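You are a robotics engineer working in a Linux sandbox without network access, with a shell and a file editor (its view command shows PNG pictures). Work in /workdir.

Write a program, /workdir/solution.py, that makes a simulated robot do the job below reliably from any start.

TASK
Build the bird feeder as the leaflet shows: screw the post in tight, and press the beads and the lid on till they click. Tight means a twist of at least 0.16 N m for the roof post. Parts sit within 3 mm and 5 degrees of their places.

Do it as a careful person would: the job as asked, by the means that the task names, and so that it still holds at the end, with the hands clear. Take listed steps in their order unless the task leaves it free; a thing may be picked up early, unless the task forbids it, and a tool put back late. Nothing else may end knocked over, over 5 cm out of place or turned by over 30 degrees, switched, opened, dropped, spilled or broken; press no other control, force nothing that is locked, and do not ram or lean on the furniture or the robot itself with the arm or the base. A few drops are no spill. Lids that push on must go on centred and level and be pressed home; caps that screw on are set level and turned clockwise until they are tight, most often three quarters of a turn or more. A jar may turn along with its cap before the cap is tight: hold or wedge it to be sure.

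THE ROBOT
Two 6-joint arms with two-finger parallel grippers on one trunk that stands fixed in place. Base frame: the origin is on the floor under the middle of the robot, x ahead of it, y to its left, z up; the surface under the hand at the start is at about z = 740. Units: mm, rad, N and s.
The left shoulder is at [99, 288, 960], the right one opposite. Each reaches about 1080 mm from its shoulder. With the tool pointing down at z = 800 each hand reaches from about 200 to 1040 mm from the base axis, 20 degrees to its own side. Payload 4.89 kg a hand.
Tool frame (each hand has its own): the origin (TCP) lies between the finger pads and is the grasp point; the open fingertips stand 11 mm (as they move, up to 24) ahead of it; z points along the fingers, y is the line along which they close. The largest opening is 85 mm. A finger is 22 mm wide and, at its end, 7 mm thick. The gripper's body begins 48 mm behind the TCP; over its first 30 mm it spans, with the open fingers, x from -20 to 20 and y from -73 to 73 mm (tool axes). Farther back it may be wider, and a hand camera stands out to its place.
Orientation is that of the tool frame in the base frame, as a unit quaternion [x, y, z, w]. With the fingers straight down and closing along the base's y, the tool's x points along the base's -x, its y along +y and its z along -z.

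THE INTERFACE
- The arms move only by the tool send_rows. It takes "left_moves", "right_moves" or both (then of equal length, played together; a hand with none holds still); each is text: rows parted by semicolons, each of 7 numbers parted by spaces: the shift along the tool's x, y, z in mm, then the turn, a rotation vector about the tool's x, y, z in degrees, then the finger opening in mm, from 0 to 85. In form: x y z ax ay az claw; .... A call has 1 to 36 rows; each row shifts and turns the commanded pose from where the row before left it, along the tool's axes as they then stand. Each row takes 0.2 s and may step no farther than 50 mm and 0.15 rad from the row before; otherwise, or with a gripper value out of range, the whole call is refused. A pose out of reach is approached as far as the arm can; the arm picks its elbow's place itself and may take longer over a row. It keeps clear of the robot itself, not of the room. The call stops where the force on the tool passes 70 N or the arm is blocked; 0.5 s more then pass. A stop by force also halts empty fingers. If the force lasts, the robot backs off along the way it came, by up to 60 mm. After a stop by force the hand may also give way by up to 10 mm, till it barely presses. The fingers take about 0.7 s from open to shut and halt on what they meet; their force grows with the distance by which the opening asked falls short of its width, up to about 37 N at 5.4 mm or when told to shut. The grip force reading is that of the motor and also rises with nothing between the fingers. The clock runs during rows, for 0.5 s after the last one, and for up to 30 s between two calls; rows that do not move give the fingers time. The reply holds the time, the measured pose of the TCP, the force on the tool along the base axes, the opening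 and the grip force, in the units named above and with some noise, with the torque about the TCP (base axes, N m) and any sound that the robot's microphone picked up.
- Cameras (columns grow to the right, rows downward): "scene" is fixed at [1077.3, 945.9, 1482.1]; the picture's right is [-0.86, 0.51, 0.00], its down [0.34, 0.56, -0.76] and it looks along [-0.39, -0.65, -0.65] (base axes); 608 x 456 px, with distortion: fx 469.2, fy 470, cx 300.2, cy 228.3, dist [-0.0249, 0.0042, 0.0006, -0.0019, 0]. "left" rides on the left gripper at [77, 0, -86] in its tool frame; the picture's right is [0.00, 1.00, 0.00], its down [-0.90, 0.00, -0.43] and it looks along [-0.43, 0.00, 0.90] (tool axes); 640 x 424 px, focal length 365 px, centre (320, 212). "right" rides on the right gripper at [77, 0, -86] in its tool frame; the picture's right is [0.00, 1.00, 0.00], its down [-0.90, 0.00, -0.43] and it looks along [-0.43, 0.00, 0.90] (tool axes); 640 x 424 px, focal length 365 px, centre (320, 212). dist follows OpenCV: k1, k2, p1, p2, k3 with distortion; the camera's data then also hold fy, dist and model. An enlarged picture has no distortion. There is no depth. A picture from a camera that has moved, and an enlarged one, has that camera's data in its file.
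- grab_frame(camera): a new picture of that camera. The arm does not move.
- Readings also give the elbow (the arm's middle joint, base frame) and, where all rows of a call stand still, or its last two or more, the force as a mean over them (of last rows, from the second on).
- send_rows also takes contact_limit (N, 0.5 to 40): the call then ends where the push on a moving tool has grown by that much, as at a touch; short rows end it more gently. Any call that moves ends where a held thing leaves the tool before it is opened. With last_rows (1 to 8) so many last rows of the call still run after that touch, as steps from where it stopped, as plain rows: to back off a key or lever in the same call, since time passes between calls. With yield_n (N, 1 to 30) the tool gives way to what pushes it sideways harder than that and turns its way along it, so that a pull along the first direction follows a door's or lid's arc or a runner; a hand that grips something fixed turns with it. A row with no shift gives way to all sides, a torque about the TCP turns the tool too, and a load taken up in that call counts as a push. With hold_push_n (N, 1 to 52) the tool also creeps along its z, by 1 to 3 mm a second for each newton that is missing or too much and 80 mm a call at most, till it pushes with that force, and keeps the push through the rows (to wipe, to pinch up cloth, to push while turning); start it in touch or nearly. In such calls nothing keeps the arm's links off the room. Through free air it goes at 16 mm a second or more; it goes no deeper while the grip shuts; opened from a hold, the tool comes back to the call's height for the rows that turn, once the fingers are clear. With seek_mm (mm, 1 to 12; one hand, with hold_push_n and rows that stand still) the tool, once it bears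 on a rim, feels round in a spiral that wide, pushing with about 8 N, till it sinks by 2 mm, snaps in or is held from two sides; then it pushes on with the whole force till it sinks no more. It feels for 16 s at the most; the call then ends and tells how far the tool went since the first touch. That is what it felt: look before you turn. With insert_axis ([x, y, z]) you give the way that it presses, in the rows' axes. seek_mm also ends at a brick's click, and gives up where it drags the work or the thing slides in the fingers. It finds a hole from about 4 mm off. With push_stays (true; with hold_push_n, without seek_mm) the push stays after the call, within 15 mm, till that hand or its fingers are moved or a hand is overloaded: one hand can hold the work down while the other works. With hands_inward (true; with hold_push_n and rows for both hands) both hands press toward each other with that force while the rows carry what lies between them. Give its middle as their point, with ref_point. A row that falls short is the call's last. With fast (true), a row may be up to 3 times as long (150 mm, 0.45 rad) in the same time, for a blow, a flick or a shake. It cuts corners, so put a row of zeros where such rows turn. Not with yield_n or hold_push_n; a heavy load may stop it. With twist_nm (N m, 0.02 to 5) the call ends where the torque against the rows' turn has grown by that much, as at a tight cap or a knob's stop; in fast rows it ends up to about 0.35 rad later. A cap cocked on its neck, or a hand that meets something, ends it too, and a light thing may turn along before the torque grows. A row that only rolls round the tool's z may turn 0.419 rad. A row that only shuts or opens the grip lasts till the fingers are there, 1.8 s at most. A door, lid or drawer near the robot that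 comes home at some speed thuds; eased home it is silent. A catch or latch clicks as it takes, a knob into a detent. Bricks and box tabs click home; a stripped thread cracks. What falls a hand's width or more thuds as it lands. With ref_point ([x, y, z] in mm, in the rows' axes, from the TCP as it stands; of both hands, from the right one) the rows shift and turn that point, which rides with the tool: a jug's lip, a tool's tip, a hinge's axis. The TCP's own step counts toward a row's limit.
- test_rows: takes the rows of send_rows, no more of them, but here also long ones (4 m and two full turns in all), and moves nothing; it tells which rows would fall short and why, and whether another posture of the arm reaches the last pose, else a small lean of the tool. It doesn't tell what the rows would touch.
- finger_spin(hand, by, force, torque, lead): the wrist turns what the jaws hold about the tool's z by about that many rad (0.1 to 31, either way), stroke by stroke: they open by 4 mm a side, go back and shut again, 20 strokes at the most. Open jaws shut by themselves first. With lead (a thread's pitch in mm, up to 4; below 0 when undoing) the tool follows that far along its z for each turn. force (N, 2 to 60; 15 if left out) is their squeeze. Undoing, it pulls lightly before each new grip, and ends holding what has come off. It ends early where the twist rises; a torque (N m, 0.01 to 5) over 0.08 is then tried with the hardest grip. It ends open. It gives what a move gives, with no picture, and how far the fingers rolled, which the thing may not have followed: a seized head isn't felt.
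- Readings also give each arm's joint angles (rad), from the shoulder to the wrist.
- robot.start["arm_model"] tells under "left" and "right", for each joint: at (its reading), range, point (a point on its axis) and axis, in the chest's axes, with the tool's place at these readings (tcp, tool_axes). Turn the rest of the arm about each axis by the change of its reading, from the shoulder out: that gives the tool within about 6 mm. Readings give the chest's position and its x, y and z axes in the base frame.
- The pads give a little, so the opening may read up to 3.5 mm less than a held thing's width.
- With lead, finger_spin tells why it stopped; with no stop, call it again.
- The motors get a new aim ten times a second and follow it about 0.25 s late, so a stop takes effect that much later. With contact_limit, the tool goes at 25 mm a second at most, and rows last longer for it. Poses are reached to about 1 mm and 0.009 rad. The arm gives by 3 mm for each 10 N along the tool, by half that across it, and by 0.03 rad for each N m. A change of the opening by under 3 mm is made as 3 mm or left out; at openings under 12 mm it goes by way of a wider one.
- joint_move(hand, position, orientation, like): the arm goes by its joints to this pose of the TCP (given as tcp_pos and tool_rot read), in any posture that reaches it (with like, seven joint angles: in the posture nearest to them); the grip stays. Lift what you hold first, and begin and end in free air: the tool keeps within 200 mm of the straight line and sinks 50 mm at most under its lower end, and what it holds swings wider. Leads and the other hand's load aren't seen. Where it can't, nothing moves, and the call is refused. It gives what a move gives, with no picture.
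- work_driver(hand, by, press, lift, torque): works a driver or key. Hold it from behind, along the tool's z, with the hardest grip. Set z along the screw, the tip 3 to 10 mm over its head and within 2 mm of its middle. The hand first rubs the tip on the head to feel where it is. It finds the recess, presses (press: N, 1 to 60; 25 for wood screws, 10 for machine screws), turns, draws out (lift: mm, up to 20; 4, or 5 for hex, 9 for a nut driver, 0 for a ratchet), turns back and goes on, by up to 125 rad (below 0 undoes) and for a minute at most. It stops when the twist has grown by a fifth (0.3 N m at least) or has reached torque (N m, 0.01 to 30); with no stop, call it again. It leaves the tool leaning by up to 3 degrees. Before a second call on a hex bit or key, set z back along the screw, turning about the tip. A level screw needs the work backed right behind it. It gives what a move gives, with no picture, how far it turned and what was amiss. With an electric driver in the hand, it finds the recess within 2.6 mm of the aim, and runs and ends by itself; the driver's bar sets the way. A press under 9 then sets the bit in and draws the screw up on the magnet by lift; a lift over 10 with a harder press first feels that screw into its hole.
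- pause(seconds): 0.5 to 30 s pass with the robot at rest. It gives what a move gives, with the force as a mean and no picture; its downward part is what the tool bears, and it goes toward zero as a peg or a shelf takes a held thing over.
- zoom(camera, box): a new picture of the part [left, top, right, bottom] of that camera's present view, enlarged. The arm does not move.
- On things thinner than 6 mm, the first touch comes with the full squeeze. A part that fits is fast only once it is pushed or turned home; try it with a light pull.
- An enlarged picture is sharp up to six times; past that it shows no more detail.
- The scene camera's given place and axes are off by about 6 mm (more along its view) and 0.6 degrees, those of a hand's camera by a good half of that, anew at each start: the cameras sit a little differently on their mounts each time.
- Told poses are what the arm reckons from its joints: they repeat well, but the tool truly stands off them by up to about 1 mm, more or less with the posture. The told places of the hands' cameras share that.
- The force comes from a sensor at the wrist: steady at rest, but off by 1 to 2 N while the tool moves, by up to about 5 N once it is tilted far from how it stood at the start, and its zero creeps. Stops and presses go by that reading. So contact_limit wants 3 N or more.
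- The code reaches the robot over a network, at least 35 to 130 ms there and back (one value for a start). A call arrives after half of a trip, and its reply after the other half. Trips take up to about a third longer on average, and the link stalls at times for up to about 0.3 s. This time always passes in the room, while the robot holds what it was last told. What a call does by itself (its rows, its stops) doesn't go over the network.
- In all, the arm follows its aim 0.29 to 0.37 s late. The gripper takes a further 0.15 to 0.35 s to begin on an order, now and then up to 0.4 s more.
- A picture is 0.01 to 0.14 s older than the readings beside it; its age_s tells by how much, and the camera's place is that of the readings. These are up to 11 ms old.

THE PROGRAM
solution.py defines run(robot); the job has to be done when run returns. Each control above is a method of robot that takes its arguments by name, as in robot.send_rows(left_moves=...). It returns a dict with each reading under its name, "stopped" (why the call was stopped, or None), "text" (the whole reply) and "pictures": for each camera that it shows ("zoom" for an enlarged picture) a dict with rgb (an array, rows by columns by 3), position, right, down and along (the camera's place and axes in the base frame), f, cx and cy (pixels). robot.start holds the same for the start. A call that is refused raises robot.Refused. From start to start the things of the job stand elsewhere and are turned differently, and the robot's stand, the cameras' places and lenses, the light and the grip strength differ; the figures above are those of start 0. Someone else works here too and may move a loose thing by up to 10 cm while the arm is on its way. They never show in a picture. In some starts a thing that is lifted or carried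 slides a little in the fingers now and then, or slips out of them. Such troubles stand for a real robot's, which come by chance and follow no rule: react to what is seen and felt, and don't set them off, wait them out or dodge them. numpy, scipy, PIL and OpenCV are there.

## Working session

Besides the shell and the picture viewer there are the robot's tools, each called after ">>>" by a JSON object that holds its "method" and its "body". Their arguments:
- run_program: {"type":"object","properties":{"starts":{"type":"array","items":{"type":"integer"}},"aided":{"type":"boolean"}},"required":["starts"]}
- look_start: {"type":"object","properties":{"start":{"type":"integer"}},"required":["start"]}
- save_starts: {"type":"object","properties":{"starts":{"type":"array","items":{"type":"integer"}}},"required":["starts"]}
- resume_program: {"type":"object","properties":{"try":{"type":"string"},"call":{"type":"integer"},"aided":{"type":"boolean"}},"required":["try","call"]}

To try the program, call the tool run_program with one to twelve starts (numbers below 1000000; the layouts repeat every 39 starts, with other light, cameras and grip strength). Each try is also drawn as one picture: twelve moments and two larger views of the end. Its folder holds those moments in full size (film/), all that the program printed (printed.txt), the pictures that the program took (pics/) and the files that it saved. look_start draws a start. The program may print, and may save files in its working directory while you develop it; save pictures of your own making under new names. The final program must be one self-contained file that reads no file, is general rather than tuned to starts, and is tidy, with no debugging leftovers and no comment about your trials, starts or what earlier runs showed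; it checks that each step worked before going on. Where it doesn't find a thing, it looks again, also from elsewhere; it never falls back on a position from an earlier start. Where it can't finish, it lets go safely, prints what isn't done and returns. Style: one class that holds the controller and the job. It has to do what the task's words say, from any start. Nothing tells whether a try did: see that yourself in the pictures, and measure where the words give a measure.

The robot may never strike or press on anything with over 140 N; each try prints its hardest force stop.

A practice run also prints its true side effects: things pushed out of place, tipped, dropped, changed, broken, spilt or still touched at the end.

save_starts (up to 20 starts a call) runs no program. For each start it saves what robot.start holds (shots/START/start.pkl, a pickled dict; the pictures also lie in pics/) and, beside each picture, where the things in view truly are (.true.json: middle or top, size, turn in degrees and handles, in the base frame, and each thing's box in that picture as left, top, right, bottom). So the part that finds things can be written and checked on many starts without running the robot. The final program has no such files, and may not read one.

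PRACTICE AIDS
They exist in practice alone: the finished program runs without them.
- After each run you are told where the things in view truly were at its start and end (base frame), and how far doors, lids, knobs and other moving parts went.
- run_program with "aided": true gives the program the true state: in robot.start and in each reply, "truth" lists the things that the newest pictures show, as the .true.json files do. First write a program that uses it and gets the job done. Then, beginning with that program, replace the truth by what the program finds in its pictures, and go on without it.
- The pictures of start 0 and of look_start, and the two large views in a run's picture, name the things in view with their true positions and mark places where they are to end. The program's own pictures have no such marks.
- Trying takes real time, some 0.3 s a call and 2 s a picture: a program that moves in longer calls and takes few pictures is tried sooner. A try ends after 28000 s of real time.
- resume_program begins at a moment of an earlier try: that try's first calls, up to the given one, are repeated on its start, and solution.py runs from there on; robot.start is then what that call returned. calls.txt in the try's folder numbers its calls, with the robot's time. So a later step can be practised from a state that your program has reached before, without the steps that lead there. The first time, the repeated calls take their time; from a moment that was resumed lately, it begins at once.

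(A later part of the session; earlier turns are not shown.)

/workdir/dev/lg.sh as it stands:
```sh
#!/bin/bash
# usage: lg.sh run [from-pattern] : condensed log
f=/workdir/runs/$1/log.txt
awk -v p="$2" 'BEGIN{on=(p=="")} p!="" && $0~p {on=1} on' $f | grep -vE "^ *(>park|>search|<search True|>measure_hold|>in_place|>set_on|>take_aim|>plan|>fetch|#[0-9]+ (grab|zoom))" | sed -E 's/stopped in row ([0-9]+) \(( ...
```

>>> {"method": "run_program", "body": {"starts": [20,21,22,23,24,25,26,39,40,43,45,50]}}

```text
start 20: the program ran to its end; ended at 963 s after 382 calls; force stops 0; side effects: none; picture: runs/036_start20/film.png
truly, at the start (base frame, mm): feeder board middle [695.0, 315.0, 780.0], turned 128.0 degrees; seed cup middle [634.0, 557.0, 763.0], turned 85.0 degrees; seed cup middle [877.0, 703.0, 763.0], turned 37.0 degrees; thread spool middle [555.0, 285.0, 754.0], turned 82.0 degrees; thread spool middle [319.0, 150.0, 754.0], turned -130.0 degrees; thread spool middle [407.0, 264.0, 754.0], turned -70.0 degrees; thread spool middle [589.0, 234.0, 754.0], turned -163.0 degrees; long rail middle [580.0, 158.0, 746.0], turned -56.0 degrees; long rail middle [517.0, 128.0, 746.0], turned -44.0 degrees; short rail middle [520.0, 57.0, 746.0], turned -41.0 degrees; short rail middle [589.0, -94.0, 746.0], turned 160.0 degrees; roof post middle [729.0, 600.0, 752.0], turned 33.0 degrees; wooden bead middle [582.0, 432.0, 751.0], turned -83.0 degrees; wooden bead middle [773.0, 646.0, 751.0], turned 58.0 degrees; wooden bead middle [801.0, 395.0, 751.0], turned 58.0 degrees; wooden bead middle [432.0, 68.0, 751.0], turned -49.0 degrees
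truly, at the end (base frame, mm): feeder board middle [696.0, 316.0, 780.0], turned 127.0 degrees; seed cup middle [668.0, 352.0, 774.0], turned 32.0 degrees; seed cup middle [724.0, 279.0, 774.0], turned 105.0 degrees; thread spool middle [703.0, 214.0, 772.0], turned 124.0 degrees; thread spool middle [791.0, 281.0, 772.0], turned -92.0 degrees; thread spool middle [689.0, 417.0, 772.0], turned -16.0 degrees; thread spool middle [602.0, 350.0, 772.0], turned 173.0 degrees; long rail middle [652.0, 282.0, 792.0], turned -53.0 degrees; long rail middle [740.0, 348.0, 792.0], turned -53.0 degrees; short rail middle [746.0, 247.0, 804.0], turned 38.0 degrees; short rail middle [645.0, 384.0, 804.0], turned -143.0 degrees; roof post middle [696.0, 316.0, 826.0], turned 135.0 degrees; wooden bead middle [601.0, 350.0, 821.0], turned -17.0 degrees; wooden bead middle [791.0, 281.0, 821.0], turned 65.0 degrees; wooden bead middle [689.0, 416.0, 821.0], turned 80.0 degrees; wooden bead middle [703.0, 215.0, 821.0], turned 17.0 degrees
The bird feeder is built.

start 21: the program ran to its end; ended at 997 s after 381 calls; force stops 0; side effects: none; picture: runs/036_start21/film.png
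truly, at the start (base frame, mm): feeder board middle [698.0, 127.0, 780.0], turned -132.0 degrees; seed cup middle [791.0, 275.0, 763.0], turned -14.0 degrees; seed cup middle [756.0, 461.0, 763.0], turned -14.0 degrees; thread spool middle [735.0, 312.0, 754.0], turned -69.0 degrees; thread spool middle [607.0, 275.0, 754.0], turned 20.0 degrees; thread spool middle [532.0, 203.0, 754.0], turned 132.0 degrees; thread spool middle [345.0, 79.0, 754.0], turned -7.0 degrees; long rail middle [720.0, -7.0, 746.0], turned 45.0 degrees; long rail middle [496.0, 52.0, 746.0], turned -50.0 degrees; short rail middle [448.0, 0.0, 746.0], turned -37.0 degrees; short rail middle [544.0, -150.0, 746.0], turned -8.0 degrees; roof post middle [851.0, 101.0, 754.0], turned 122.0 degrees; wooden bead middle [638.0, 339.0, 751.0], turned 94.0 degrees; wooden bead middle [903.0, 197.0, 751.0], turned 146.0 degrees; wooden bead middle [497.0, 167.0, 751.0], turned -27.0 degrees; wooden bead middle [381.0, -42.0, 751.0], turned -97.0 degrees
truly, at the end (base frame, mm): feeder board middle [699.0, 127.0, 780.0], turned -132.0 degrees; seed cup middle [730.0, 162.0, 774.0], turned -115.0 degrees; seed cup middle [669.0, 92.0, 774.0], turned -11.0 degrees; thread spool middle [601.0, 100.0, 772.0], turned 10.0 degrees; thread spool middle [714.0, 227.0, 772.0], turned 60.0 degrees; thread spool middle [683.0, 27.0, 772.0], turned -35.0 degrees; long rail middle [740.0, 91.0, 792.0], turned 48.0 degrees; long rail middle [658.0, 165.0, 792.0], turned 48.0 degrees; short rail middle [642.0, 64.0, 804.0], turned -42.0 degrees; short rail middle [756.0, 191.0, 804.0], turned -42.0 degrees; roof post middle [699.0, 127.0, 826.0], turned 151.0 degrees; wooden bead middle [715.0, 227.0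, 821.0], turned 53.0 degrees; wooden bead middle [601.0, 101.0, 821.0], turned -56.0 degrees; wooden bead middle [683.0, 27.0, 821.0], turned -94.0 degrees; pot lid middle [699.0, 127.0, 907.0], turned 135.0 degrees
The bird feeder is built.

start 22: the program ran to its end; ended at 1039 s after 397 calls; force stops 0; side effects: none; picture: runs/036_start22/film.png
truly, at the start (base frame, mm): feeder board middle [624.0, 286.0, 780.0], turned -146.0 degrees; seed cup middle [675.0, 473.0, 763.0], turned -1.0 degrees; seed cup middle [816.0, 603.0, 763.0], turned -87.0 degrees; thread spool middle [409.0, 37.0, 754.0], turned -140.0 degrees; thread spool middle [381.0, 191.0, 754.0], turned -72.0 degrees; thread spool middle [297.0, 105.0, 754.0], turned 72.0 degrees; thread spool middle [359.0, 126.0, 754.0], turned 168.0 degrees; long rail middle [534.0, 110.0, 746.0], turned -41.0 degrees; long rail middle [501.0, 81.0, 746.0], turned -45.0 degrees; short rail middle [518.0, -25.0, 746.0], turned -32.0 degrees; short rail middle [459.0, -69.0, 746.0], turned -30.0 degrees; roof post middle [501.0, 381.0, 807.0], turned -39.0 degrees; wooden bead middle [713.0, 147.0, 751.0], turned 99.0 degrees; wooden bead middle [437.0, 308.0, 751.0], turned 119.0 degrees; wooden bead middle [602.0, 452.0, 751.0], turned 101.0 degrees; wooden bead middle [808.0, 267.0, 751.0], turned 165.0 degrees
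truly, at the end (base frame, mm): feeder board middle [625.0, 285.0, 780.0], turned -146.0 degrees; seed cup middle [587.0, 260.0, 774.0], turned -12.0 degrees; seed cup middle [663.0, 311.0, 774.0], turned -10.0 degrees; thread spool middle [726.0, 287.0, 772.0], turned -153.0 degrees; thread spool middle [524.0, 284.0, 772.0], turned -84.0 degrees; thread spool middle [665.0, 378.0, 772.0], turned 16.0 degrees; thread spool middle [585.0, 192.0, 772.0], turned 147.0 degrees; long rail middle [656.0, 240.0, 792.0], turned 34.0 degrees; long rail middle [594.0, 332.0, 792.0], turned 34.0 degrees; short rail middle [554.0, 239.0, 804.0], turned -56.0 degrees; short rail middle [695.0, 333.0, 804.0], turned -56.0 degrees; roof post middle [625.0, 285.0, 826.0], turned -39.0 degrees; wooden bead middle [585.0, 193.0, 821.0], turned 58.0 degrees; wooden bead middle [524.0, 284.0, 821.0], turned 63.0 degrees; wooden bead middle [665.0, 378.0, 821.0], turned 29.0 degrees; wooden bead middle [726.0, 287.0, 821.0], turned 108.0 degrees
The bird feeder is built.

start 23: the program ran to its end; ended at 1170 s after 428 calls; force stops 0; side effects: none; picture: runs/036_start23/film.png
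truly, at the start (base frame, mm): feeder board middle [682.0, 145.0, 780.0], turned -135.0 degrees; seed cup middle [752.0, 450.0, 763.0], turned -28.0 degrees; seed cup middle [801.0, 542.0, 763.0], turned 141.0 degrees; thread spool middle [465.0, -185.0, 754.0], turned -52.0 degrees; thread spool middle [536.0, 269.0, 754.0], turned 146.0 degrees; thread spool middle [296.0, -20.0, 754.0], turned 4.0 degrees; thread spool middle [400.0, -29.0, 754.0], turned 47.0 degrees; long rail middle [566.0, 33.0, 746.0], turned 136.0 degrees; long rail middle [548.0, -32.0, 746.0], turned -45.0 degrees; short rail middle [566.0, 171.0, 746.0], turned 46.0 degrees; short rail middle [549.0, -185.0, 746.0], turned -152.0 degrees; roof post middle [645.0, 416.0, 752.0], turned 43.0 degrees; wooden bead middle [707.0, 359.0, 751.0], turned -59.0 degrees; wooden bead middle [508.0, 220.0, 751.0], turned 170.0 degrees; wooden bead middle [795.0, 86.0, 751.0], turned 82.0 degrees; wooden bead middle [829.0, 142.0, 751.0], turned 135.0 degrees
truly, at the end (base frame, mm): feeder board middle [682.0, 144.0, 780.0], turned -135.0 degrees; seed cup middle [714.0, 176.0, 774.0], turned -149.0 degrees; seed cup middle [648.0, 112.0, 774.0], turned 139.0 degrees; thread spool middle [780.0, 165.0, 772.0], turned -38.0 degrees; thread spool middle [583.0, 123.0, 772.0], turned 131.0 degrees; thread spool middle [704.0, 243.0, 772.0], turned -7.0 degrees; thread spool middle [660.0, 46.0, 772.0], turned 31.0 degrees; long rail middle [643.0, 183.0, 792.0], turned -135.0 degrees; long rail middle [721.0, 105.0, 792.0], turned 45.0 degrees; short rail middle [742.0, 205.0, 804.0], turned -45.0 degrees; short rail middle [621.0, 84.0, 804.0], turned 135.0 degrees; roof post middle [682.0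, 144.0, 826.0], turned 137.0 degrees; wooden bead middle [660.0, 45.0, 821.0], turned -107.0 degrees; wooden bead middle [583.0, 123.0, 821.0], turned 140.0 degrees; wooden bead middle [781.0, 165.0, 821.0], turned 97.0 degrees; wooden bead middle [703.0, 243.0, 821.0], turned 135.0 degrees
The bird feeder is built.

start 24: the program ran to its end; ended at 1059 s after 403 calls; force stops 0; side effects: none; picture: runs/036_start24/film.png
truly, at the start (base frame, mm): feeder board middle [735.0, 264.0, 780.0], turned -137.0 degrees; seed cup middle [721.0, 437.0, 763.0], turned -121.0 degrees; seed cup middle [762.0, 525.0, 763.0], turned 28.0 degrees; thread spool middle [711.0, 78.0, 754.0], turned 110.0 degrees; thread spool middle [672.0, 367.0, 754.0], turned -26.0 degrees; thread spool middle [410.0, 58.0, 754.0], turned -169.0 degrees; thread spool middle [372.0, 113.0, 754.0], turned -26.0 degrees; long rail middle [596.0, 130.0, 746.0], turned -44.0 degrees; long rail middle [435.0, 125.0, 746.0], turned -49.0 degrees; short rail middle [651.0, -55.0, 746.0], turned 123.0 degrees; short rail middle [582.0, -107.0, 746.0], turned -66.0 degrees; roof post middle [597.0, 373.0, 754.0], turned -37.0 degrees; wooden bead middle [506.0, 276.0, 751.0], turned -100.0 degrees; wooden bead middle [892.0, 613.0, 751.0], turned -116.0 degrees; wooden bead middle [558.0, 236.0, 751.0], turned -72.0 degrees; wooden bead middle [465.0, 205.0, 751.0], turned 114.0 degrees
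truly, at the end (base frame, mm): feeder board middle [735.0, 265.0, 780.0], turned -137.0 degrees; seed cup middle [702.0, 234.0, 774.0], turned -123.0 degrees; seed cup middle [769.0, 296.0, 774.0], turned -95.0 degrees; thread spool middle [636.0, 248.0, 772.0], turned -29.0 degrees; thread spool middle [761.0, 363.0, 772.0], turned 35.0 degrees; thread spool middle [835.0, 283.0, 772.0], turned -28.0 degrees; long rail middle [698.0, 307.0, 792.0], turned 43.0 degrees; long rail middle [773.0, 226.0, 792.0], turned 43.0 degrees; short rail middle [673.0, 208.0, 804.0], turned 133.0 degrees; short rail middle [797.0, 324.0, 804.0], turned -47.0 degrees; roof post middle [735.0, 265.0, 826.0], turned 162.0 degrees; wooden bead middle [710.0, 167.0, 821.0], turned -149.0 degrees; wooden bead middle [835.0, 283.0, 821.0], turned -177.0 degrees; wooden bead middle [635.0, 248.0, 821.0], turned -120.0 degrees; wooden bead middle [760.0, 364.0, 821.0], turned 81.0 degrees; pot lid middle [735.0, 265.0, 907.0], turned -125.0 degrees
The bird feeder is built.

start 25: the program ran to its end; ended at 1195 s after 435 calls; force stops 0; side effects: none; picture: runs/036_start25/film.png
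truly, at the start (base frame, mm): feeder board middle [682.0, 216.0, 780.0], turned -135.0 degrees; seed cup middle [878.0, 227.0, 763.0], turned -70.0 degrees; seed cup middle [651.0, 381.0, 763.0], turned 176.0 degrees; thread spool middle [605.0, 307.0, 754.0], turned -61.0 degrees; thread spool middle [549.0, 333.0, 754.0], turned -28.0 degrees; thread spool middle [495.0, 185.0, 754.0], turned -131.0 degrees; thread spool middle [436.0, 4.0, 754.0], turned 133.0 degrees; long rail middle [567.0, 67.0, 746.0], turned -43.0 degrees; long rail middle [496.0, 73.0, 746.0], turned 131.0 degrees; short rail middle [529.0, -58.0, 746.0], turned -54.0 degrees; short rail middle [555.0, -155.0, 746.0], turned -43.0 degrees; roof post middle [760.0, 473.0, 754.0], turned 64.0 degrees; wooden bead middle [825.0, 555.0, 751.0], turned 59.0 degrees; wooden bead middle [324.0, 159.0, 751.0], turned -111.0 degrees; wooden bead middle [460.0, 221.0, 751.0], turned -72.0 degrees; wooden bead middle [365.0, 134.0, 751.0], turned 133.0 degrees
truly, at the end (base frame, mm): feeder board middle [683.0, 217.0, 780.0], turned -136.0 degrees; seed cup middle [651.0, 184.0, 774.0], turned -64.0 degrees; thread spool middle [584.0, 197.0, 772.0], turned -84.0 degrees; thread spool middle [706.0, 316.0, 772.0], turned -97.0 degrees; thread spool middle [661.0, 118.0, 772.0], turned -180.0 degrees; long rail middle [722.0, 177.0, 792.0], turned 44.0 degrees; long rail middle [646.0, 257.0, 792.0], turned -136.0 degrees; short rail middle [622.0, 158.0, 804.0], turned -46.0 degrees; short rail middle [744.0, 276.0, 804.0], turned -46.0 degrees; roof post middle [683.0, 217.0, 826.0], turned 162.0 degrees; wooden bead middle [706.0, 315.0, 821.0], turned -2.0 degrees; wooden bead middle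 [783.0, 237.0, 821.0], turned -124.0 degrees; wooden bead middle [584.0, 197.0, 821.0], turned -106.0 degrees; wooden bead middle [661.0, 118.0, 821.0], turned 117.0 degrees; pot lid middle [683.0, 217.0, 907.0], turned 122.0 degrees
The bird feeder is built.

start 26: the program ran to its end; ended at 1281 s after 413 calls; force stops 0; side effects: none; picture: runs/036_start26/film.png
truly, at the start (base frame, mm): feeder board middle [719.0, 187.0, 780.0], turned 45.0 degrees; seed cup middle [558.0, 202.0, 763.0], turned -134.0 degrees; seed cup middle [908.0, 500.0, 763.0], turned -127.0 degrees; thread spool middle [590.0, 110.0, 754.0], turned -62.0 degrees; thread spool middle [628.0, 62.0, 754.0], turned 41.0 degrees; thread spool middle [407.0, 84.0, 754.0], turned -18.0 degrees; thread spool middle [421.0, -31.0, 754.0], turned 28.0 degrees; long rail middle [532.0, 65.0, 746.0], turned -48.0 degrees; long rail middle [540.0, -67.0, 746.0], turned 142.0 degrees; short rail middle [836.0, 97.0, 746.0], turned 50.0 degrees; short rail middle [524.0, -155.0, 746.0], turned 113.0 degrees; roof post middle [758.0, 414.0, 754.0], turned 179.0 degrees; wooden bead middle [642.0, 320.0, 751.0], turned -20.0 degrees; wooden bead middle [486.0, 217.0, 751.0], turned -166.0 degrees; wooden bead middle [302.0, 16.0, 751.0], turned 157.0 degrees; wooden bead middle [367.0, -53.0, 751.0], turned 36.0 degrees
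truly, at the end (base frame, mm): feeder board middle [719.0, 185.0, 780.0], turned 45.0 degrees; seed cup middle [686.0, 153.0, 774.0], turned -104.0 degrees; seed cup middle [752.0, 217.0, 774.0], turned 112.0 degrees; thread spool middle [620.0, 164.0, 772.0], turned -108.0 degrees; thread spool middle [697.0, 87.0, 772.0], turned -3.0 degrees; thread spool middle [740.0, 285.0, 772.0], turned -62.0 degrees; thread spool middle [818.0, 206.0, 772.0], turned 29.0 degrees; long rail middle [680.0, 224.0, 792.0], turned 45.0 degrees; long rail middle [758.0, 146.0, 792.0], turned -135.0 degrees; short rail middle [779.0, 245.0, 804.0], turned -45.0 degrees; short rail middle [658.0, 125.0, 804.0], turned 135.0 degrees; roof post middle [719.0, 185.0, 826.0], turned 147.0 degrees; wooden bead middle [740.0, 284.0, 821.0], turned -65.0 degrees; wooden bead middle [620.0, 164.0, 821.0], turned 164.0 degrees; wooden bead middle [713.0, -79.0, 751.0], turned -48.0 degrees; wooden bead middle [697.0, 86.0, 821.0], turned 35.0 degrees
Stopped: a bead could not be fitted. Not fitted: bead, lid.

start 39: the program ran to its end; ended at 1160 s after 406 calls; force stops 0; side effects: none; picture: runs/036_start39/film.png
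truly, at the start (base frame, mm): feeder board middle [702.0, 126.0, 780.0], turned -167.0 degrees; seed cup middle [771.0, 386.0, 763.0], turned -22.0 degrees; seed cup middle [822.0, 440.0, 763.0], turned -36.0 degrees; thread spool middle [641.0, 292.0, 754.0], turned -42.0 degrees; thread spool middle [517.0, 215.0, 754.0], turned 68.0 degrees; thread spool middle [441.0, 200.0, 754.0], turned 45.0 degrees; thread spool middle [337.0, -19.0, 754.0], turned 114.0 degrees; long rail middle [575.0, -10.0, 746.0], turned -42.0 degrees; long rail middle [468.0, 33.0, 746.0], turned 138.0 degrees; short rail middle [520.0, -86.0, 746.0], turned -44.0 degrees; short rail middle [533.0, -203.0, 746.0], turned 131.0 degrees; roof post middle [895.0, 546.0, 754.0], turned 170.0 degrees; wooden bead middle [666.0, 340.0, 751.0], turned -152.0 degrees; wooden bead middle [598.0, 337.0, 751.0], turned 77.0 degrees; wooden bead middle [728.0, 332.0, 751.0], turned 153.0 degrees; wooden bead middle [472.0, 105.0, 751.0], turned 69.0 degrees
truly, at the end (base frame, mm): feeder board middle [707.0, 124.0, 780.0], turned -168.0 degrees; seed cup middle [662.0, 114.0, 774.0], turned -54.0 degrees; seed cup middle [753.0, 135.0, 774.0], turned 171.0 degrees; thread spool middle [612.0, 160.0, 772.0], turned -89.0 degrees; thread spool middle [635.0, 52.0, 772.0], turned 155.0 degrees; thread spool middle [779.0, 197.0, 772.0], turned -40.0 degrees; thread spool middle [802.0, 88.0, 772.0], turned 95.0 degrees; long rail middle [719.0, 71.0, 792.0], turned 13.0 degrees; long rail middle [696.0, 179.0, 792.0], turned -168.0 degrees; short rail middle [624.0, 106.0, 804.0], turned -78.0 degrees; short rail middle [790.0, 143.0, 804.0], turned 103.0 degrees; roof post middle [707.0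, 124.0, 826.0], turned -43.0 degrees; wooden bead middle [612.0, 160.0, 821.0], turned 129.0 degrees; wooden bead middle [802.0, 89.0, 821.0], turned -3.0 degrees; wooden bead middle [778.0, 196.0, 821.0], turned 77.0 degrees; wooden bead middle [636.0, 52.0, 821.0], turned 5.0 degrees
The bird feeder is built.

start 40: the program ran to its end; ended at 941 s after 359 calls; force stops 0; side effects: none; picture: runs/036_start40/film.png
truly, at the start (base frame, mm): feeder board middle [684.0, 145.0, 780.0], turned -135.0 degrees; seed cup middle [692.0, 357.0, 763.0], turned -167.0 degrees; seed cup middle [848.0, 458.0, 763.0], turned -149.0 degrees; thread spool middle [807.0, 90.0, 754.0], turned 112.0 degrees; thread spool middle [597.0, 237.0, 754.0], turned -118.0 degrees; thread spool middle [410.0, -67.0, 754.0], turned -177.0 degrees; thread spool middle [508.0, 226.0, 754.0], turned 124.0 degrees; long rail middle [567.0, 14.0, 746.0], turned -38.0 degrees; long rail middle [541.0, -39.0, 746.0], turned -46.0 degrees; short rail middle [433.0, 3.0, 746.0], turned 136.0 degrees; short rail middle [565.0, -190.0, 746.0], turned -59.0 degrees; roof post middle [528.0, 274.0, 807.0], turned 48.0 degrees; wooden bead middle [873.0, 177.0, 751.0], turned 39.0 degrees; wooden bead middle [445.0, 112.0, 751.0], turned 105.0 degrees; wooden bead middle [848.0, 229.0, 751.0], turned -153.0 degrees; wooden bead middle [322.0, 58.0, 751.0], turned -155.0 degrees
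truly, at the end (base frame, mm): feeder board middle [685.0, 144.0, 780.0], turned -135.0 degrees; seed cup middle [651.0, 111.0, 774.0], turned -152.0 degrees; seed cup middle [717.0, 177.0, 774.0], turned 90.0 degrees; thread spool middle [586.0, 122.0, 772.0], turned -127.0 degrees; thread spool middle [664.0, 45.0, 772.0], turned 168.0 degrees; thread spool middle [705.0, 242.0, 772.0], turned 48.0 degrees; long rail middle [646.0, 182.0, 792.0], turned 45.0 degrees; long rail middle [724.0, 106.0, 792.0], turned 45.0 degrees; short rail middle [625.0, 84.0, 804.0], turned 135.0 degrees; short rail middle [745.0, 205.0, 804.0], turned -45.0 degrees; roof post middle [685.0, 144.0, 826.0], turned 42.0 degrees; wooden bead middle [705.0, 243.0, 821.0], turned 10.0 degrees; wooden bead middle [586.0, 122.0, 821.0], turned 91.0 degrees; wooden bead middle [664.0, 45.0, 821.0], turned -154.0 degrees; pot lid middle [685.0, 144.0, 907.0], turned 44.0 degrees
The bird feeder is built.

start 43: the program ran to its end; ended at 985 s after 381 calls; force stops 0; side effects: none; picture: runs/036_start43/film.png
truly, at the start (base frame, mm): feeder board middle [723.0, 134.0, 780.0], turned 122.0 degrees; seed cup middle [728.0, 332.0, 763.0], turned 128.0 degrees; seed cup middle [788.0, 298.0, 763.0], turned 44.0 degrees; thread spool middle [479.0, 134.0, 754.0], turned -21.0 degrees; thread spool middle [378.0, 119.0, 754.0], turned -66.0 degrees; thread spool middle [492.0, 3.0, 754.0], turned -36.0 degrees; thread spool middle [416.0, 74.0, 754.0], turned 169.0 degrees; long rail middle [621.0, 29.0, 746.0], turned -36.0 degrees; long rail middle [579.0, -17.0, 746.0], turned -44.0 degrees; short rail middle [386.0, 0.0, 746.0], turned 108.0 degrees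; short rail middle [491.0, -146.0, 746.0], turned -12.0 degrees; roof post middle [866.0, 531.0, 754.0], turned -11.0 degrees; wooden bead middle [613.0, 255.0, 751.0], turned -9.0 degrees; wooden bead middle [834.0, 267.0, 751.0], turned -24.0 degrees; wooden bead middle [786.0, 446.0, 751.0], turned -17.0 degrees; wooden bead middle [855.0, 179.0, 751.0], turned -137.0 degrees
truly, at the end (base frame, mm): feeder board middle [723.0, 135.0, 780.0], turned 122.0 degrees; seed cup middle [748.0, 97.0, 774.0], turned -143.0 degrees; seed cup middle [698.0, 175.0, 774.0], turned 46.0 degrees; thread spool middle [631.0, 179.0, 772.0], turned -4.0 degrees; thread spool middle [815.0, 93.0, 772.0], turned -18.0 degrees; thread spool middle [722.0, 34.0, 772.0], turned 11.0 degrees; thread spool middle [724.0, 236.0, 772.0], turned -109.0 degrees; long rail middle [676.0, 106.0, 792.0], turned -58.0 degrees; long rail middle [770.0, 164.0, 792.0], turned -58.0 degrees; short rail middle [677.0, 208.0, 804.0], turned -148.0 degrees; short rail middle [768.0, 64.0, 804.0], turned 32.0 degrees; roof post middle [723.0, 135.0, 826.0], turned 154.0 degrees; wooden bead middle [631.0, 178.0, 821.0], turned 53.0 degrees; wooden bead middle [725.0, 237.0, 821.0], turned 10.0 degrees; wooden bead middle [722.0, 34.0, 821.0], turned 0.0 degrees; wooden bead middle [815.0, 93.0, 821.0], turned -88.0 degrees
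The bird feeder is built.

start 45: the program ran to its end; ended at 1033 s after 404 calls; force stops 0; side effects: none; picture: runs/036_start45/film.png
truly, at the start (base frame, mm): feeder board middle [718.0, 181.0, 780.0], turned -135.0 degrees; seed cup middle [721.0, 480.0, 763.0], turned -138.0 degrees; seed cup middle [847.0, 556.0, 763.0], turned 175.0 degrees; thread spool middle [666.0, 303.0, 754.0], turned -51.0 degrees; thread spool middle [554.0, -2.0, 754.0], turned -136.0 degrees; thread spool middle [464.0, -5.0, 754.0], turned -108.0 degrees; long rail middle [759.0, 52.0, 746.0], turned 51.0 degrees; long rail middle [366.0, 108.0, 746.0], turned -126.0 degrees; short rail middle [557.0, -95.0, 746.0], turned 125.0 degrees; short rail middle [518.0, 123.0, 746.0], turned 85.0 degrees; roof post middle [829.0, 305.0, 754.0], turned -156.0 degrees; wooden bead middle [923.0, 168.0, 751.0], turned 80.0 degrees; wooden bead middle [542.0, 255.0, 751.0], turned 80.0 degrees; wooden bead middle [590.0, 303.0, 751.0], turned 53.0 degrees; wooden bead middle [630.0, 5.0, 751.0], turned -5.0 degrees; pot lid middle [983.0, 428.0, 764.0], turned 159.0 degrees
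truly, at the end (base frame, mm): feeder board middle [717.0, 179.0, 780.0], turned -135.0 degrees; seed cup middle [684.0, 146.0, 774.0], turned -139.0 degrees; seed cup middle [750.0, 210.0, 774.0], turned 55.0 degrees; thread spool middle [739.0, 277.0, 772.0], turned -133.0 degrees; thread spool middle [618.0, 158.0, 772.0], turned -127.0 degrees; thread spool middle [816.0, 200.0, 772.0], turned 143.0 degrees; thread spool middle [695.0, 80.0, 772.0], turned -137.0 degrees; long rail middle [756.0, 140.0, 792.0], turned 45.0 degrees; long rail middle [678.0, 218.0, 792.0], turned -135.0 degrees; short rail middle [777.0, 238.0, 804.0], turned 135.0 degrees; short rail middle [656.0, 120.0, 804.0], turned 134.0 degrees; roof post middle [717.0, 179.0, 826.0], turned 143.0 degrees; wooden bead middle [816.0, 200.0, 821.0], turned 80.0 degrees; wooden bead middle [739.0, 278.0, 821.0], turned -114.0 degrees; wooden bead middle [618.0, 158.0, 821.0], turned 8.0 degrees; wooden bead middle [695.0, 80.0, 821.0], turned -23.0 degrees
The bird feeder is built.

start 50: the program ran to its end; ended at 1051 s after 391 calls; force stops 0; side effects: none; picture: runs/036_start50/film.png
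truly, at the start (base frame, mm): feeder board middle [675.0, 161.0, 780.0], turned 17.0 degrees; seed cup middle [717.0, 431.0, 763.0], turned -119.0 degrees; seed cup middle [914.0, 189.0, 763.0], turned 125.0 degrees; thread spool middle [442.0, 71.0, 754.0], turned 73.0 degrees; thread spool middle [387.0, 46.0, 754.0], turned 168.0 degrees; thread spool middle [320.0, 54.0, 754.0], turned -42.0 degrees; thread spool middle [501.0, -207.0, 754.0], turned -110.0 degrees; long rail middle [571.0, 37.0, 746.0], turned -42.0 degrees; long rail middle [552.0, -37.0, 746.0], turned -39.0 degrees; short rail middle [530.0, -92.0, 746.0], turned -45.0 degrees; short rail middle [501.0, -131.0, 746.0], turned -41.0 degrees; roof post middle [792.0, 324.0, 754.0], turned 19.0 degrees; wooden bead middle [573.0, 299.0, 751.0], turned -132.0 degrees; wooden bead middle [813.0, 460.0, 751.0], turned 22.0 degrees; wooden bead middle [378.0, 142.0, 751.0], turned 49.0 degrees; wooden bead middle [339.0, -11.0, 751.0], turned -59.0 degrees
truly, at the end (base frame, mm): feeder board middle [677.0, 160.0, 780.0], turned 17.0 degrees; seed cup middle [721.0, 173.0, 774.0], turned 93.0 degrees; seed cup middle [632.0, 146.0, 774.0], turned 112.0 degrees; thread spool middle [579.0, 189.0, 772.0], turned 45.0 degrees; thread spool middle [612.0, 83.0, 772.0], turned -79.0 degrees; thread spool middle [774.0, 132.0, 772.0], turned -82.0 degrees; thread spool middle [742.0, 238.0, 772.0], turned -170.0 degrees; long rail middle [693.0, 107.0, 792.0], turned 17.0 degrees; long rail middle [661.0, 213.0, 792.0], turned 17.0 degrees; short rail middle [595.0, 136.0, 804.0], turned -73.0 degrees; short rail middle [758.0, 185.0, 804.0], turned -73.0 degrees; roof post middle [677.0,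 160.0, 826.0], turned 153.0 degrees; wooden bead middle [579.0, 188.0, 821.0], turned 155.0 degrees; wooden bead middle [742.0, 237.0, 821.0], turned -66.0 degrees; wooden bead middle [611.0, 83.0, 821.0], turned 10.0 degrees; wooden bead middle [774.0, 132.0, 821.0], turned -88.0 degrees
The bird feeder is built.
```

```bash
cd /workdir/dev; python3 summ.py 036 | cut -c1-500
```

```text
036_start20 END cpu 111 | rearr post#25; screw#101 T0.26 True; fetch=False spool#180 | The bird feeder is built.
036_start21 END cpu 123 | rearr post#31; fetch=None post#31; fetch=None post#31; rearr post#45; screw#120 T0.28 True | The bird feeder is built.
036_start22 END cpu 130 | screw#89 T0.24 True; DROP cup#112; fetch=False cup#114; rearr cup#122 | The bird feeder is built.
036_start23 END cpu 166 | rearr post#27; screw#106 T0.28 True; fetch=False spool#186; fetch=False short rail#237; fetch=None short rail#257; rearr short rail#257; fetch=None short rail#257; fetch=None short rail#257; rearr bead#257; fetch=None short rail#270; rearr short rail#270; fetch=None short rail#270; fetch=None short rail#270; measure_hold=False bead#367; take_aim=False bead#369; set_on=None bead#369 | The bird feeder is built.
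036_start24 END cpu 125 | rearr post#33; screw#109 T0.27 True; DROP spool#180; take_aim=False spool#180; set_on=None spool#180 | The bird feeder is built.
036_start25 END cpu 171 | rearr post#29; screw#103 T0.25 True; DROP cup#111; fetch=False cup#113; rearr cup#121; DROP lid#402; take_aim=False lid#402; set_on=None lid#402 | The bird feeder is built.
036_start26 END cpu 302 | rearr post#29; screw#105 T0.28 True; fetch=False long rail#204; DROP bead#339; take_aim=False bead#339; set_on=None bead#339; rearr bead#347; fetch=None bead#347; fetch=None bead#347; fetch=None bead#347; fetch=None bead#347; rearr bead#353; fetch=None bead#353; fetch=None bead#353; fetch=None bead#353; fetch=None bead#353; rearr bead#359; fetch=None bead#359; fetch=None bead#359; fetch=None bead#359; fetch=None bead#359; rearr bead#365; fetch=None bead#365; fetch=None 
036_start39 END cpu 155 | rearr post#33; fetch=None post#33; fetch=None post#33; rearr post#50; seek post#80[1.8,-3.4,-8.5]; screw#130 T0.25 True; DROP lid#373; fetch=False lid#375 | The bird feeder is built.
036_start40 END cpu 116 | screw#93 T0.25 True; fetch=False bead#308 | The bird feeder is built.
036_start43 END cpu 115 | rearr post#27; screw#104 T0.27 True; fetch=False cup#125 | The bird feeder is built.
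036_start45 END cpu 130 | rearr post#29; screw#110 T0.28 True; seek long rail#230[-1.5,-1.7,-34.2]; DROP bead#287; take_aim=False bead#287; set_on=None bead#287; rearr bead#295 | The bird feeder is built.
036_start50 END cpu 117 | rearr post#31; screw#110 T0.28 True; fetch=False bead#292 | The bird feeder is built.
```

```bash
cd /workdir/dev; W=170 ./lg.sh 036_start26 '#33[3-9] ' | head -75
```

```text
   #333 l t910 n3  p[697.6, 84.8, 891.0] F[-0.7, 0.7, 0.6] T-0.01 o0.0 
  <press_home True #333
 <mount_part True #333
 >mount_part bead<302.3 14.4 740.0 y0.0 t0.0>
   <plan [<302.3 14.4 740.0 y-45.0 t0.0>,<-0.0 0.0 27.0 y0.0 t180.0>] #333
   #334 l t915 n17  p[302.9, 12.8, 821.6] F[-0.6, 0.9, 1.0] T0.01 o31.9 
   #336 l t919 n11 {'contact_limit': 6} p[301.7, 14.6, 767.2] F[-0.8, 0.9, 1.3] T0.0 o31.9 
   #337 l t920 n1  p[301.8, 14.6, 767.2] F[-1.0, 0.9, 1.3] T-0.01 o21.7 
   #338 l t922 n3  p[301.5, 15.0, 806.4] F[-0.5, 0.4, 0.5] T-0.01 o21.7 
  <fetch True #338
    #339 l t927 n36  p[679.0, -6.9, 808.0] F[-1.0, 0.4, 0.5] T-0.01 o0.0 STOP24 the held thing left the tool; the commanded pose is now the measured one
    >lose_held
     >forget bead<678.9 -6.9 780.8 y-45.2 t0.1>
    <lose_held None #339
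    >lose_held
    <lose_held None #339
   <take_aim False board<718.6 183.7 740.0 y44.9 t0.0>
  <set_on None #339
 <mount_part False #339
 >put_away
  >lose_held
  <lose_held None #339
  >lose_held
  <lose_held None #339
 <put_away None #339
  >find_fallen bead
  <find_fallen False #339
  >overlook [678.95, -6.92, 740.0] 0 480
   #340 l t931 n15  p[553.0, 80.0, 1082.3] F[0.0, 0.8, 1.2] T-0.01 o85.1 
   >add bead <712.9 -79.6 740.0 y0.0 t0.0> 1.41 view
 >examine bead [712.87, -79.58, 751.0] bead<712.9 -79.6 740.0 y0.0 t0.0>
  #342 l t936 n17  p[705.3, -71.9, 840.4] F[-0.5, 0.8, 1.4] T-0.02 o85.1 
  #344 l t941 n18  p[677.6, -114.8, 892.0] F[-0.2, 0.9, 0.7] T-0.02 o85.1 
  #346 l t948 n28  p[738.4, -36.7, 891.8] F[-1.8, 0.8, 1.0] T0.06 o85.1 
 <examine True #347 bead [713, -81, 751] t90
 >mount_part bead<721.3 -73.5 751.1 y-137.7 t90.2>
 <mount_part None #347
 >make_way bead<721.3 -73.5 751.1 y-137.7 t90.2>
  >can_seat bead<721.3 -73.5 751.1 y-137.7 t90.2>
  <can_seat True #347
  >rearrange bead<721.3 -73.5 751.1 y-137.7 t90.2>
    <plan None #347
   <fetch None #347
    <plan None #347
   <fetch None #347
    <plan None #347
   <fetch None #347
    <plan None #347
   <fetch None #347
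  <rearrange None #347
  >clear_round bead<721.3 -73.5 751.1 y-137.7 t90.2>
  <clear_round None #347
  >nudge bead<721.3 -73.5 751.1 y-137.7 t90.2>
  <nudge False #347
 <make_way False #347
 >put_away
 <put_away None #347
 >examine bead [713.21, -80.9, 751.01] bead<721.3 -73.5 751.1 y-137.7 t90.2>
  #348 l t967 n18  p[703.7, -74.0, 839.9] F[-0.9, 1.1, 1.5] T0.0 o85.1 
  #350 l t971 n18  p[678.3, -115.5, 892.3] F[-0.2, 1.1, 0.9] T-0.04 o85.1 
  #352 l t978 n28  p[738.0, -38.9, 893.1] F[-1.7, 0.6, 0.8] T0.06 o85.1 
 <examine True #353 bead [713, -81, 751] t90
 >mount_part bead<721.4 -73.5 751.1 y-137.5 t90.3>
 <mount_part None #353
 >make_way bead<721.4 -73.5 751.1 y-137.5 t90.3>
  >can_seat bead<721.4 -73.5 751.1 y-137.5 t90.3>
  <can_seat True #353
  >rearrange bead<721.4 -73.5 751.1 y-137.5 t90.3>
    <plan None #353
   <fetch None #353
    <plan None #353
   <fetch None #353
    <plan None #353
   <fetch None #353
    <plan None #353
```

View /workdir/runs/036_start26/film.png

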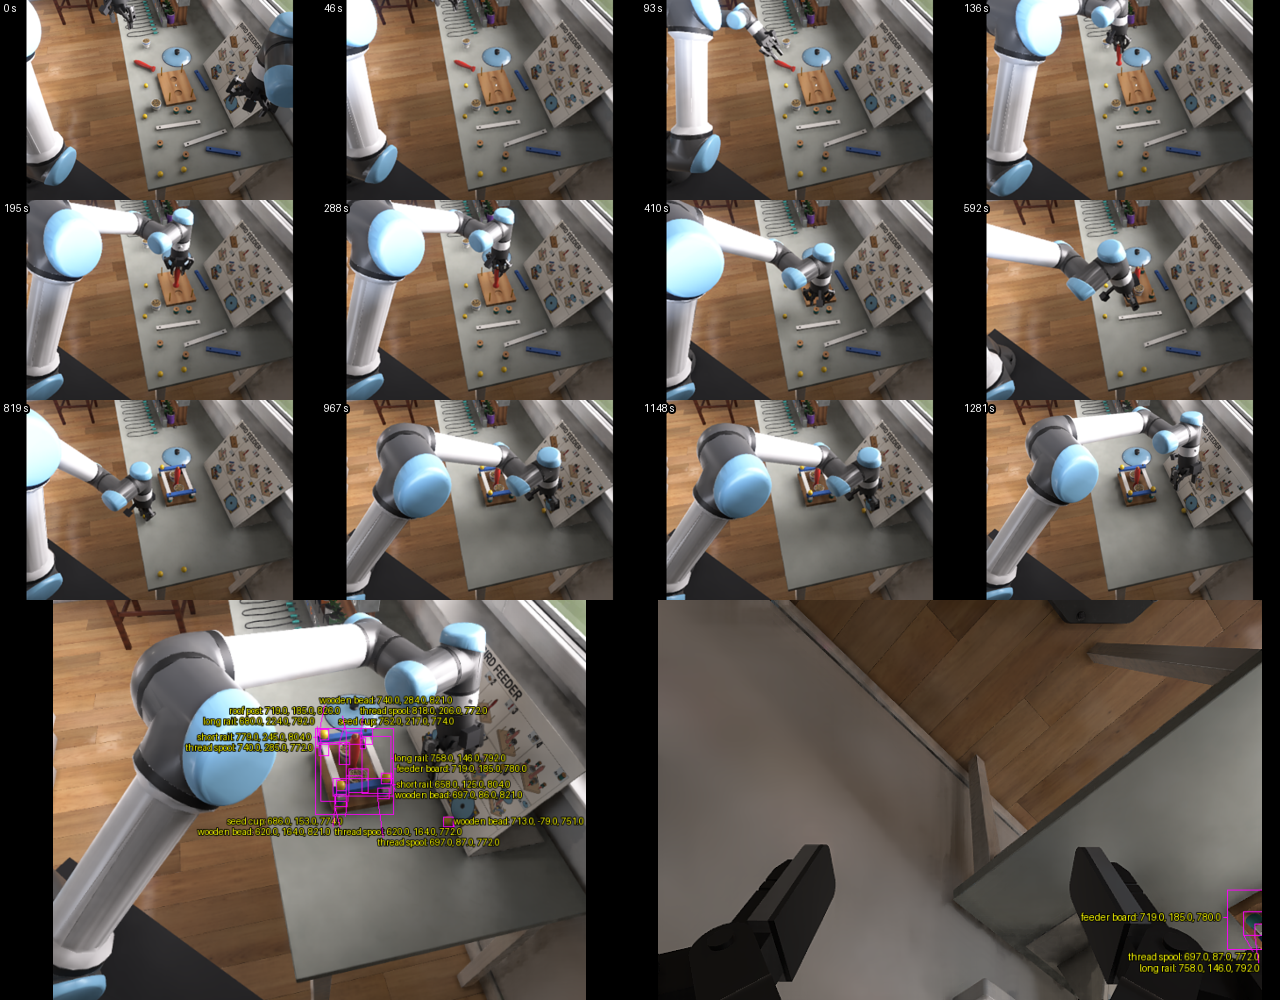

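```bash
cd /workdir; ls; wc -l src/*; ls dev | head -100
```

```text
build.py
dev
dump.py
mont.py
pics
runs
shots
solution.py
src
start0
tmp
      0 src/__pycache__
    350 src/p1_geometry.py
    598 src/p2_vision.py
    489 src/p3_job.py
    557 src/p4_work.py
   1994 total
__pycache__
at.py
base0.py
data.py
drops.py
dropstat.py
e1.py
e2.py
e3.py
e4.py
e5.py
e6.py
e7.py
e8.py
ed.py
extract.py
feeder.py
fit0.py
harness.py
hook_drop.py
hook_drops22.py
kin.py
lg.sh
m_board.py
m_lathe.py
m_leaf.py
m_lid.py
m_prof.py
mkresume.py
mkresume2.py
pic.py
rec.sh
replay.py
show.py
summ.py
t_bead.py
t_bead2.py
t_bf.py
t_board.py
t_close.py
t_clue.py
t_col.py
t_det.py
t_far.py
t_gap.py
t_geo.py
t_held.py
t_held2.py
t_hold.py
t_holdall.py
t_hp.py
t_hs.py
t_ident.py
t_ident_show.py
t_look.py
t_ly.py
t_ov.py
t_prof.py
t_pull.py
t_x.py
x7.npywc: src/__pycache__: Is a directory
```

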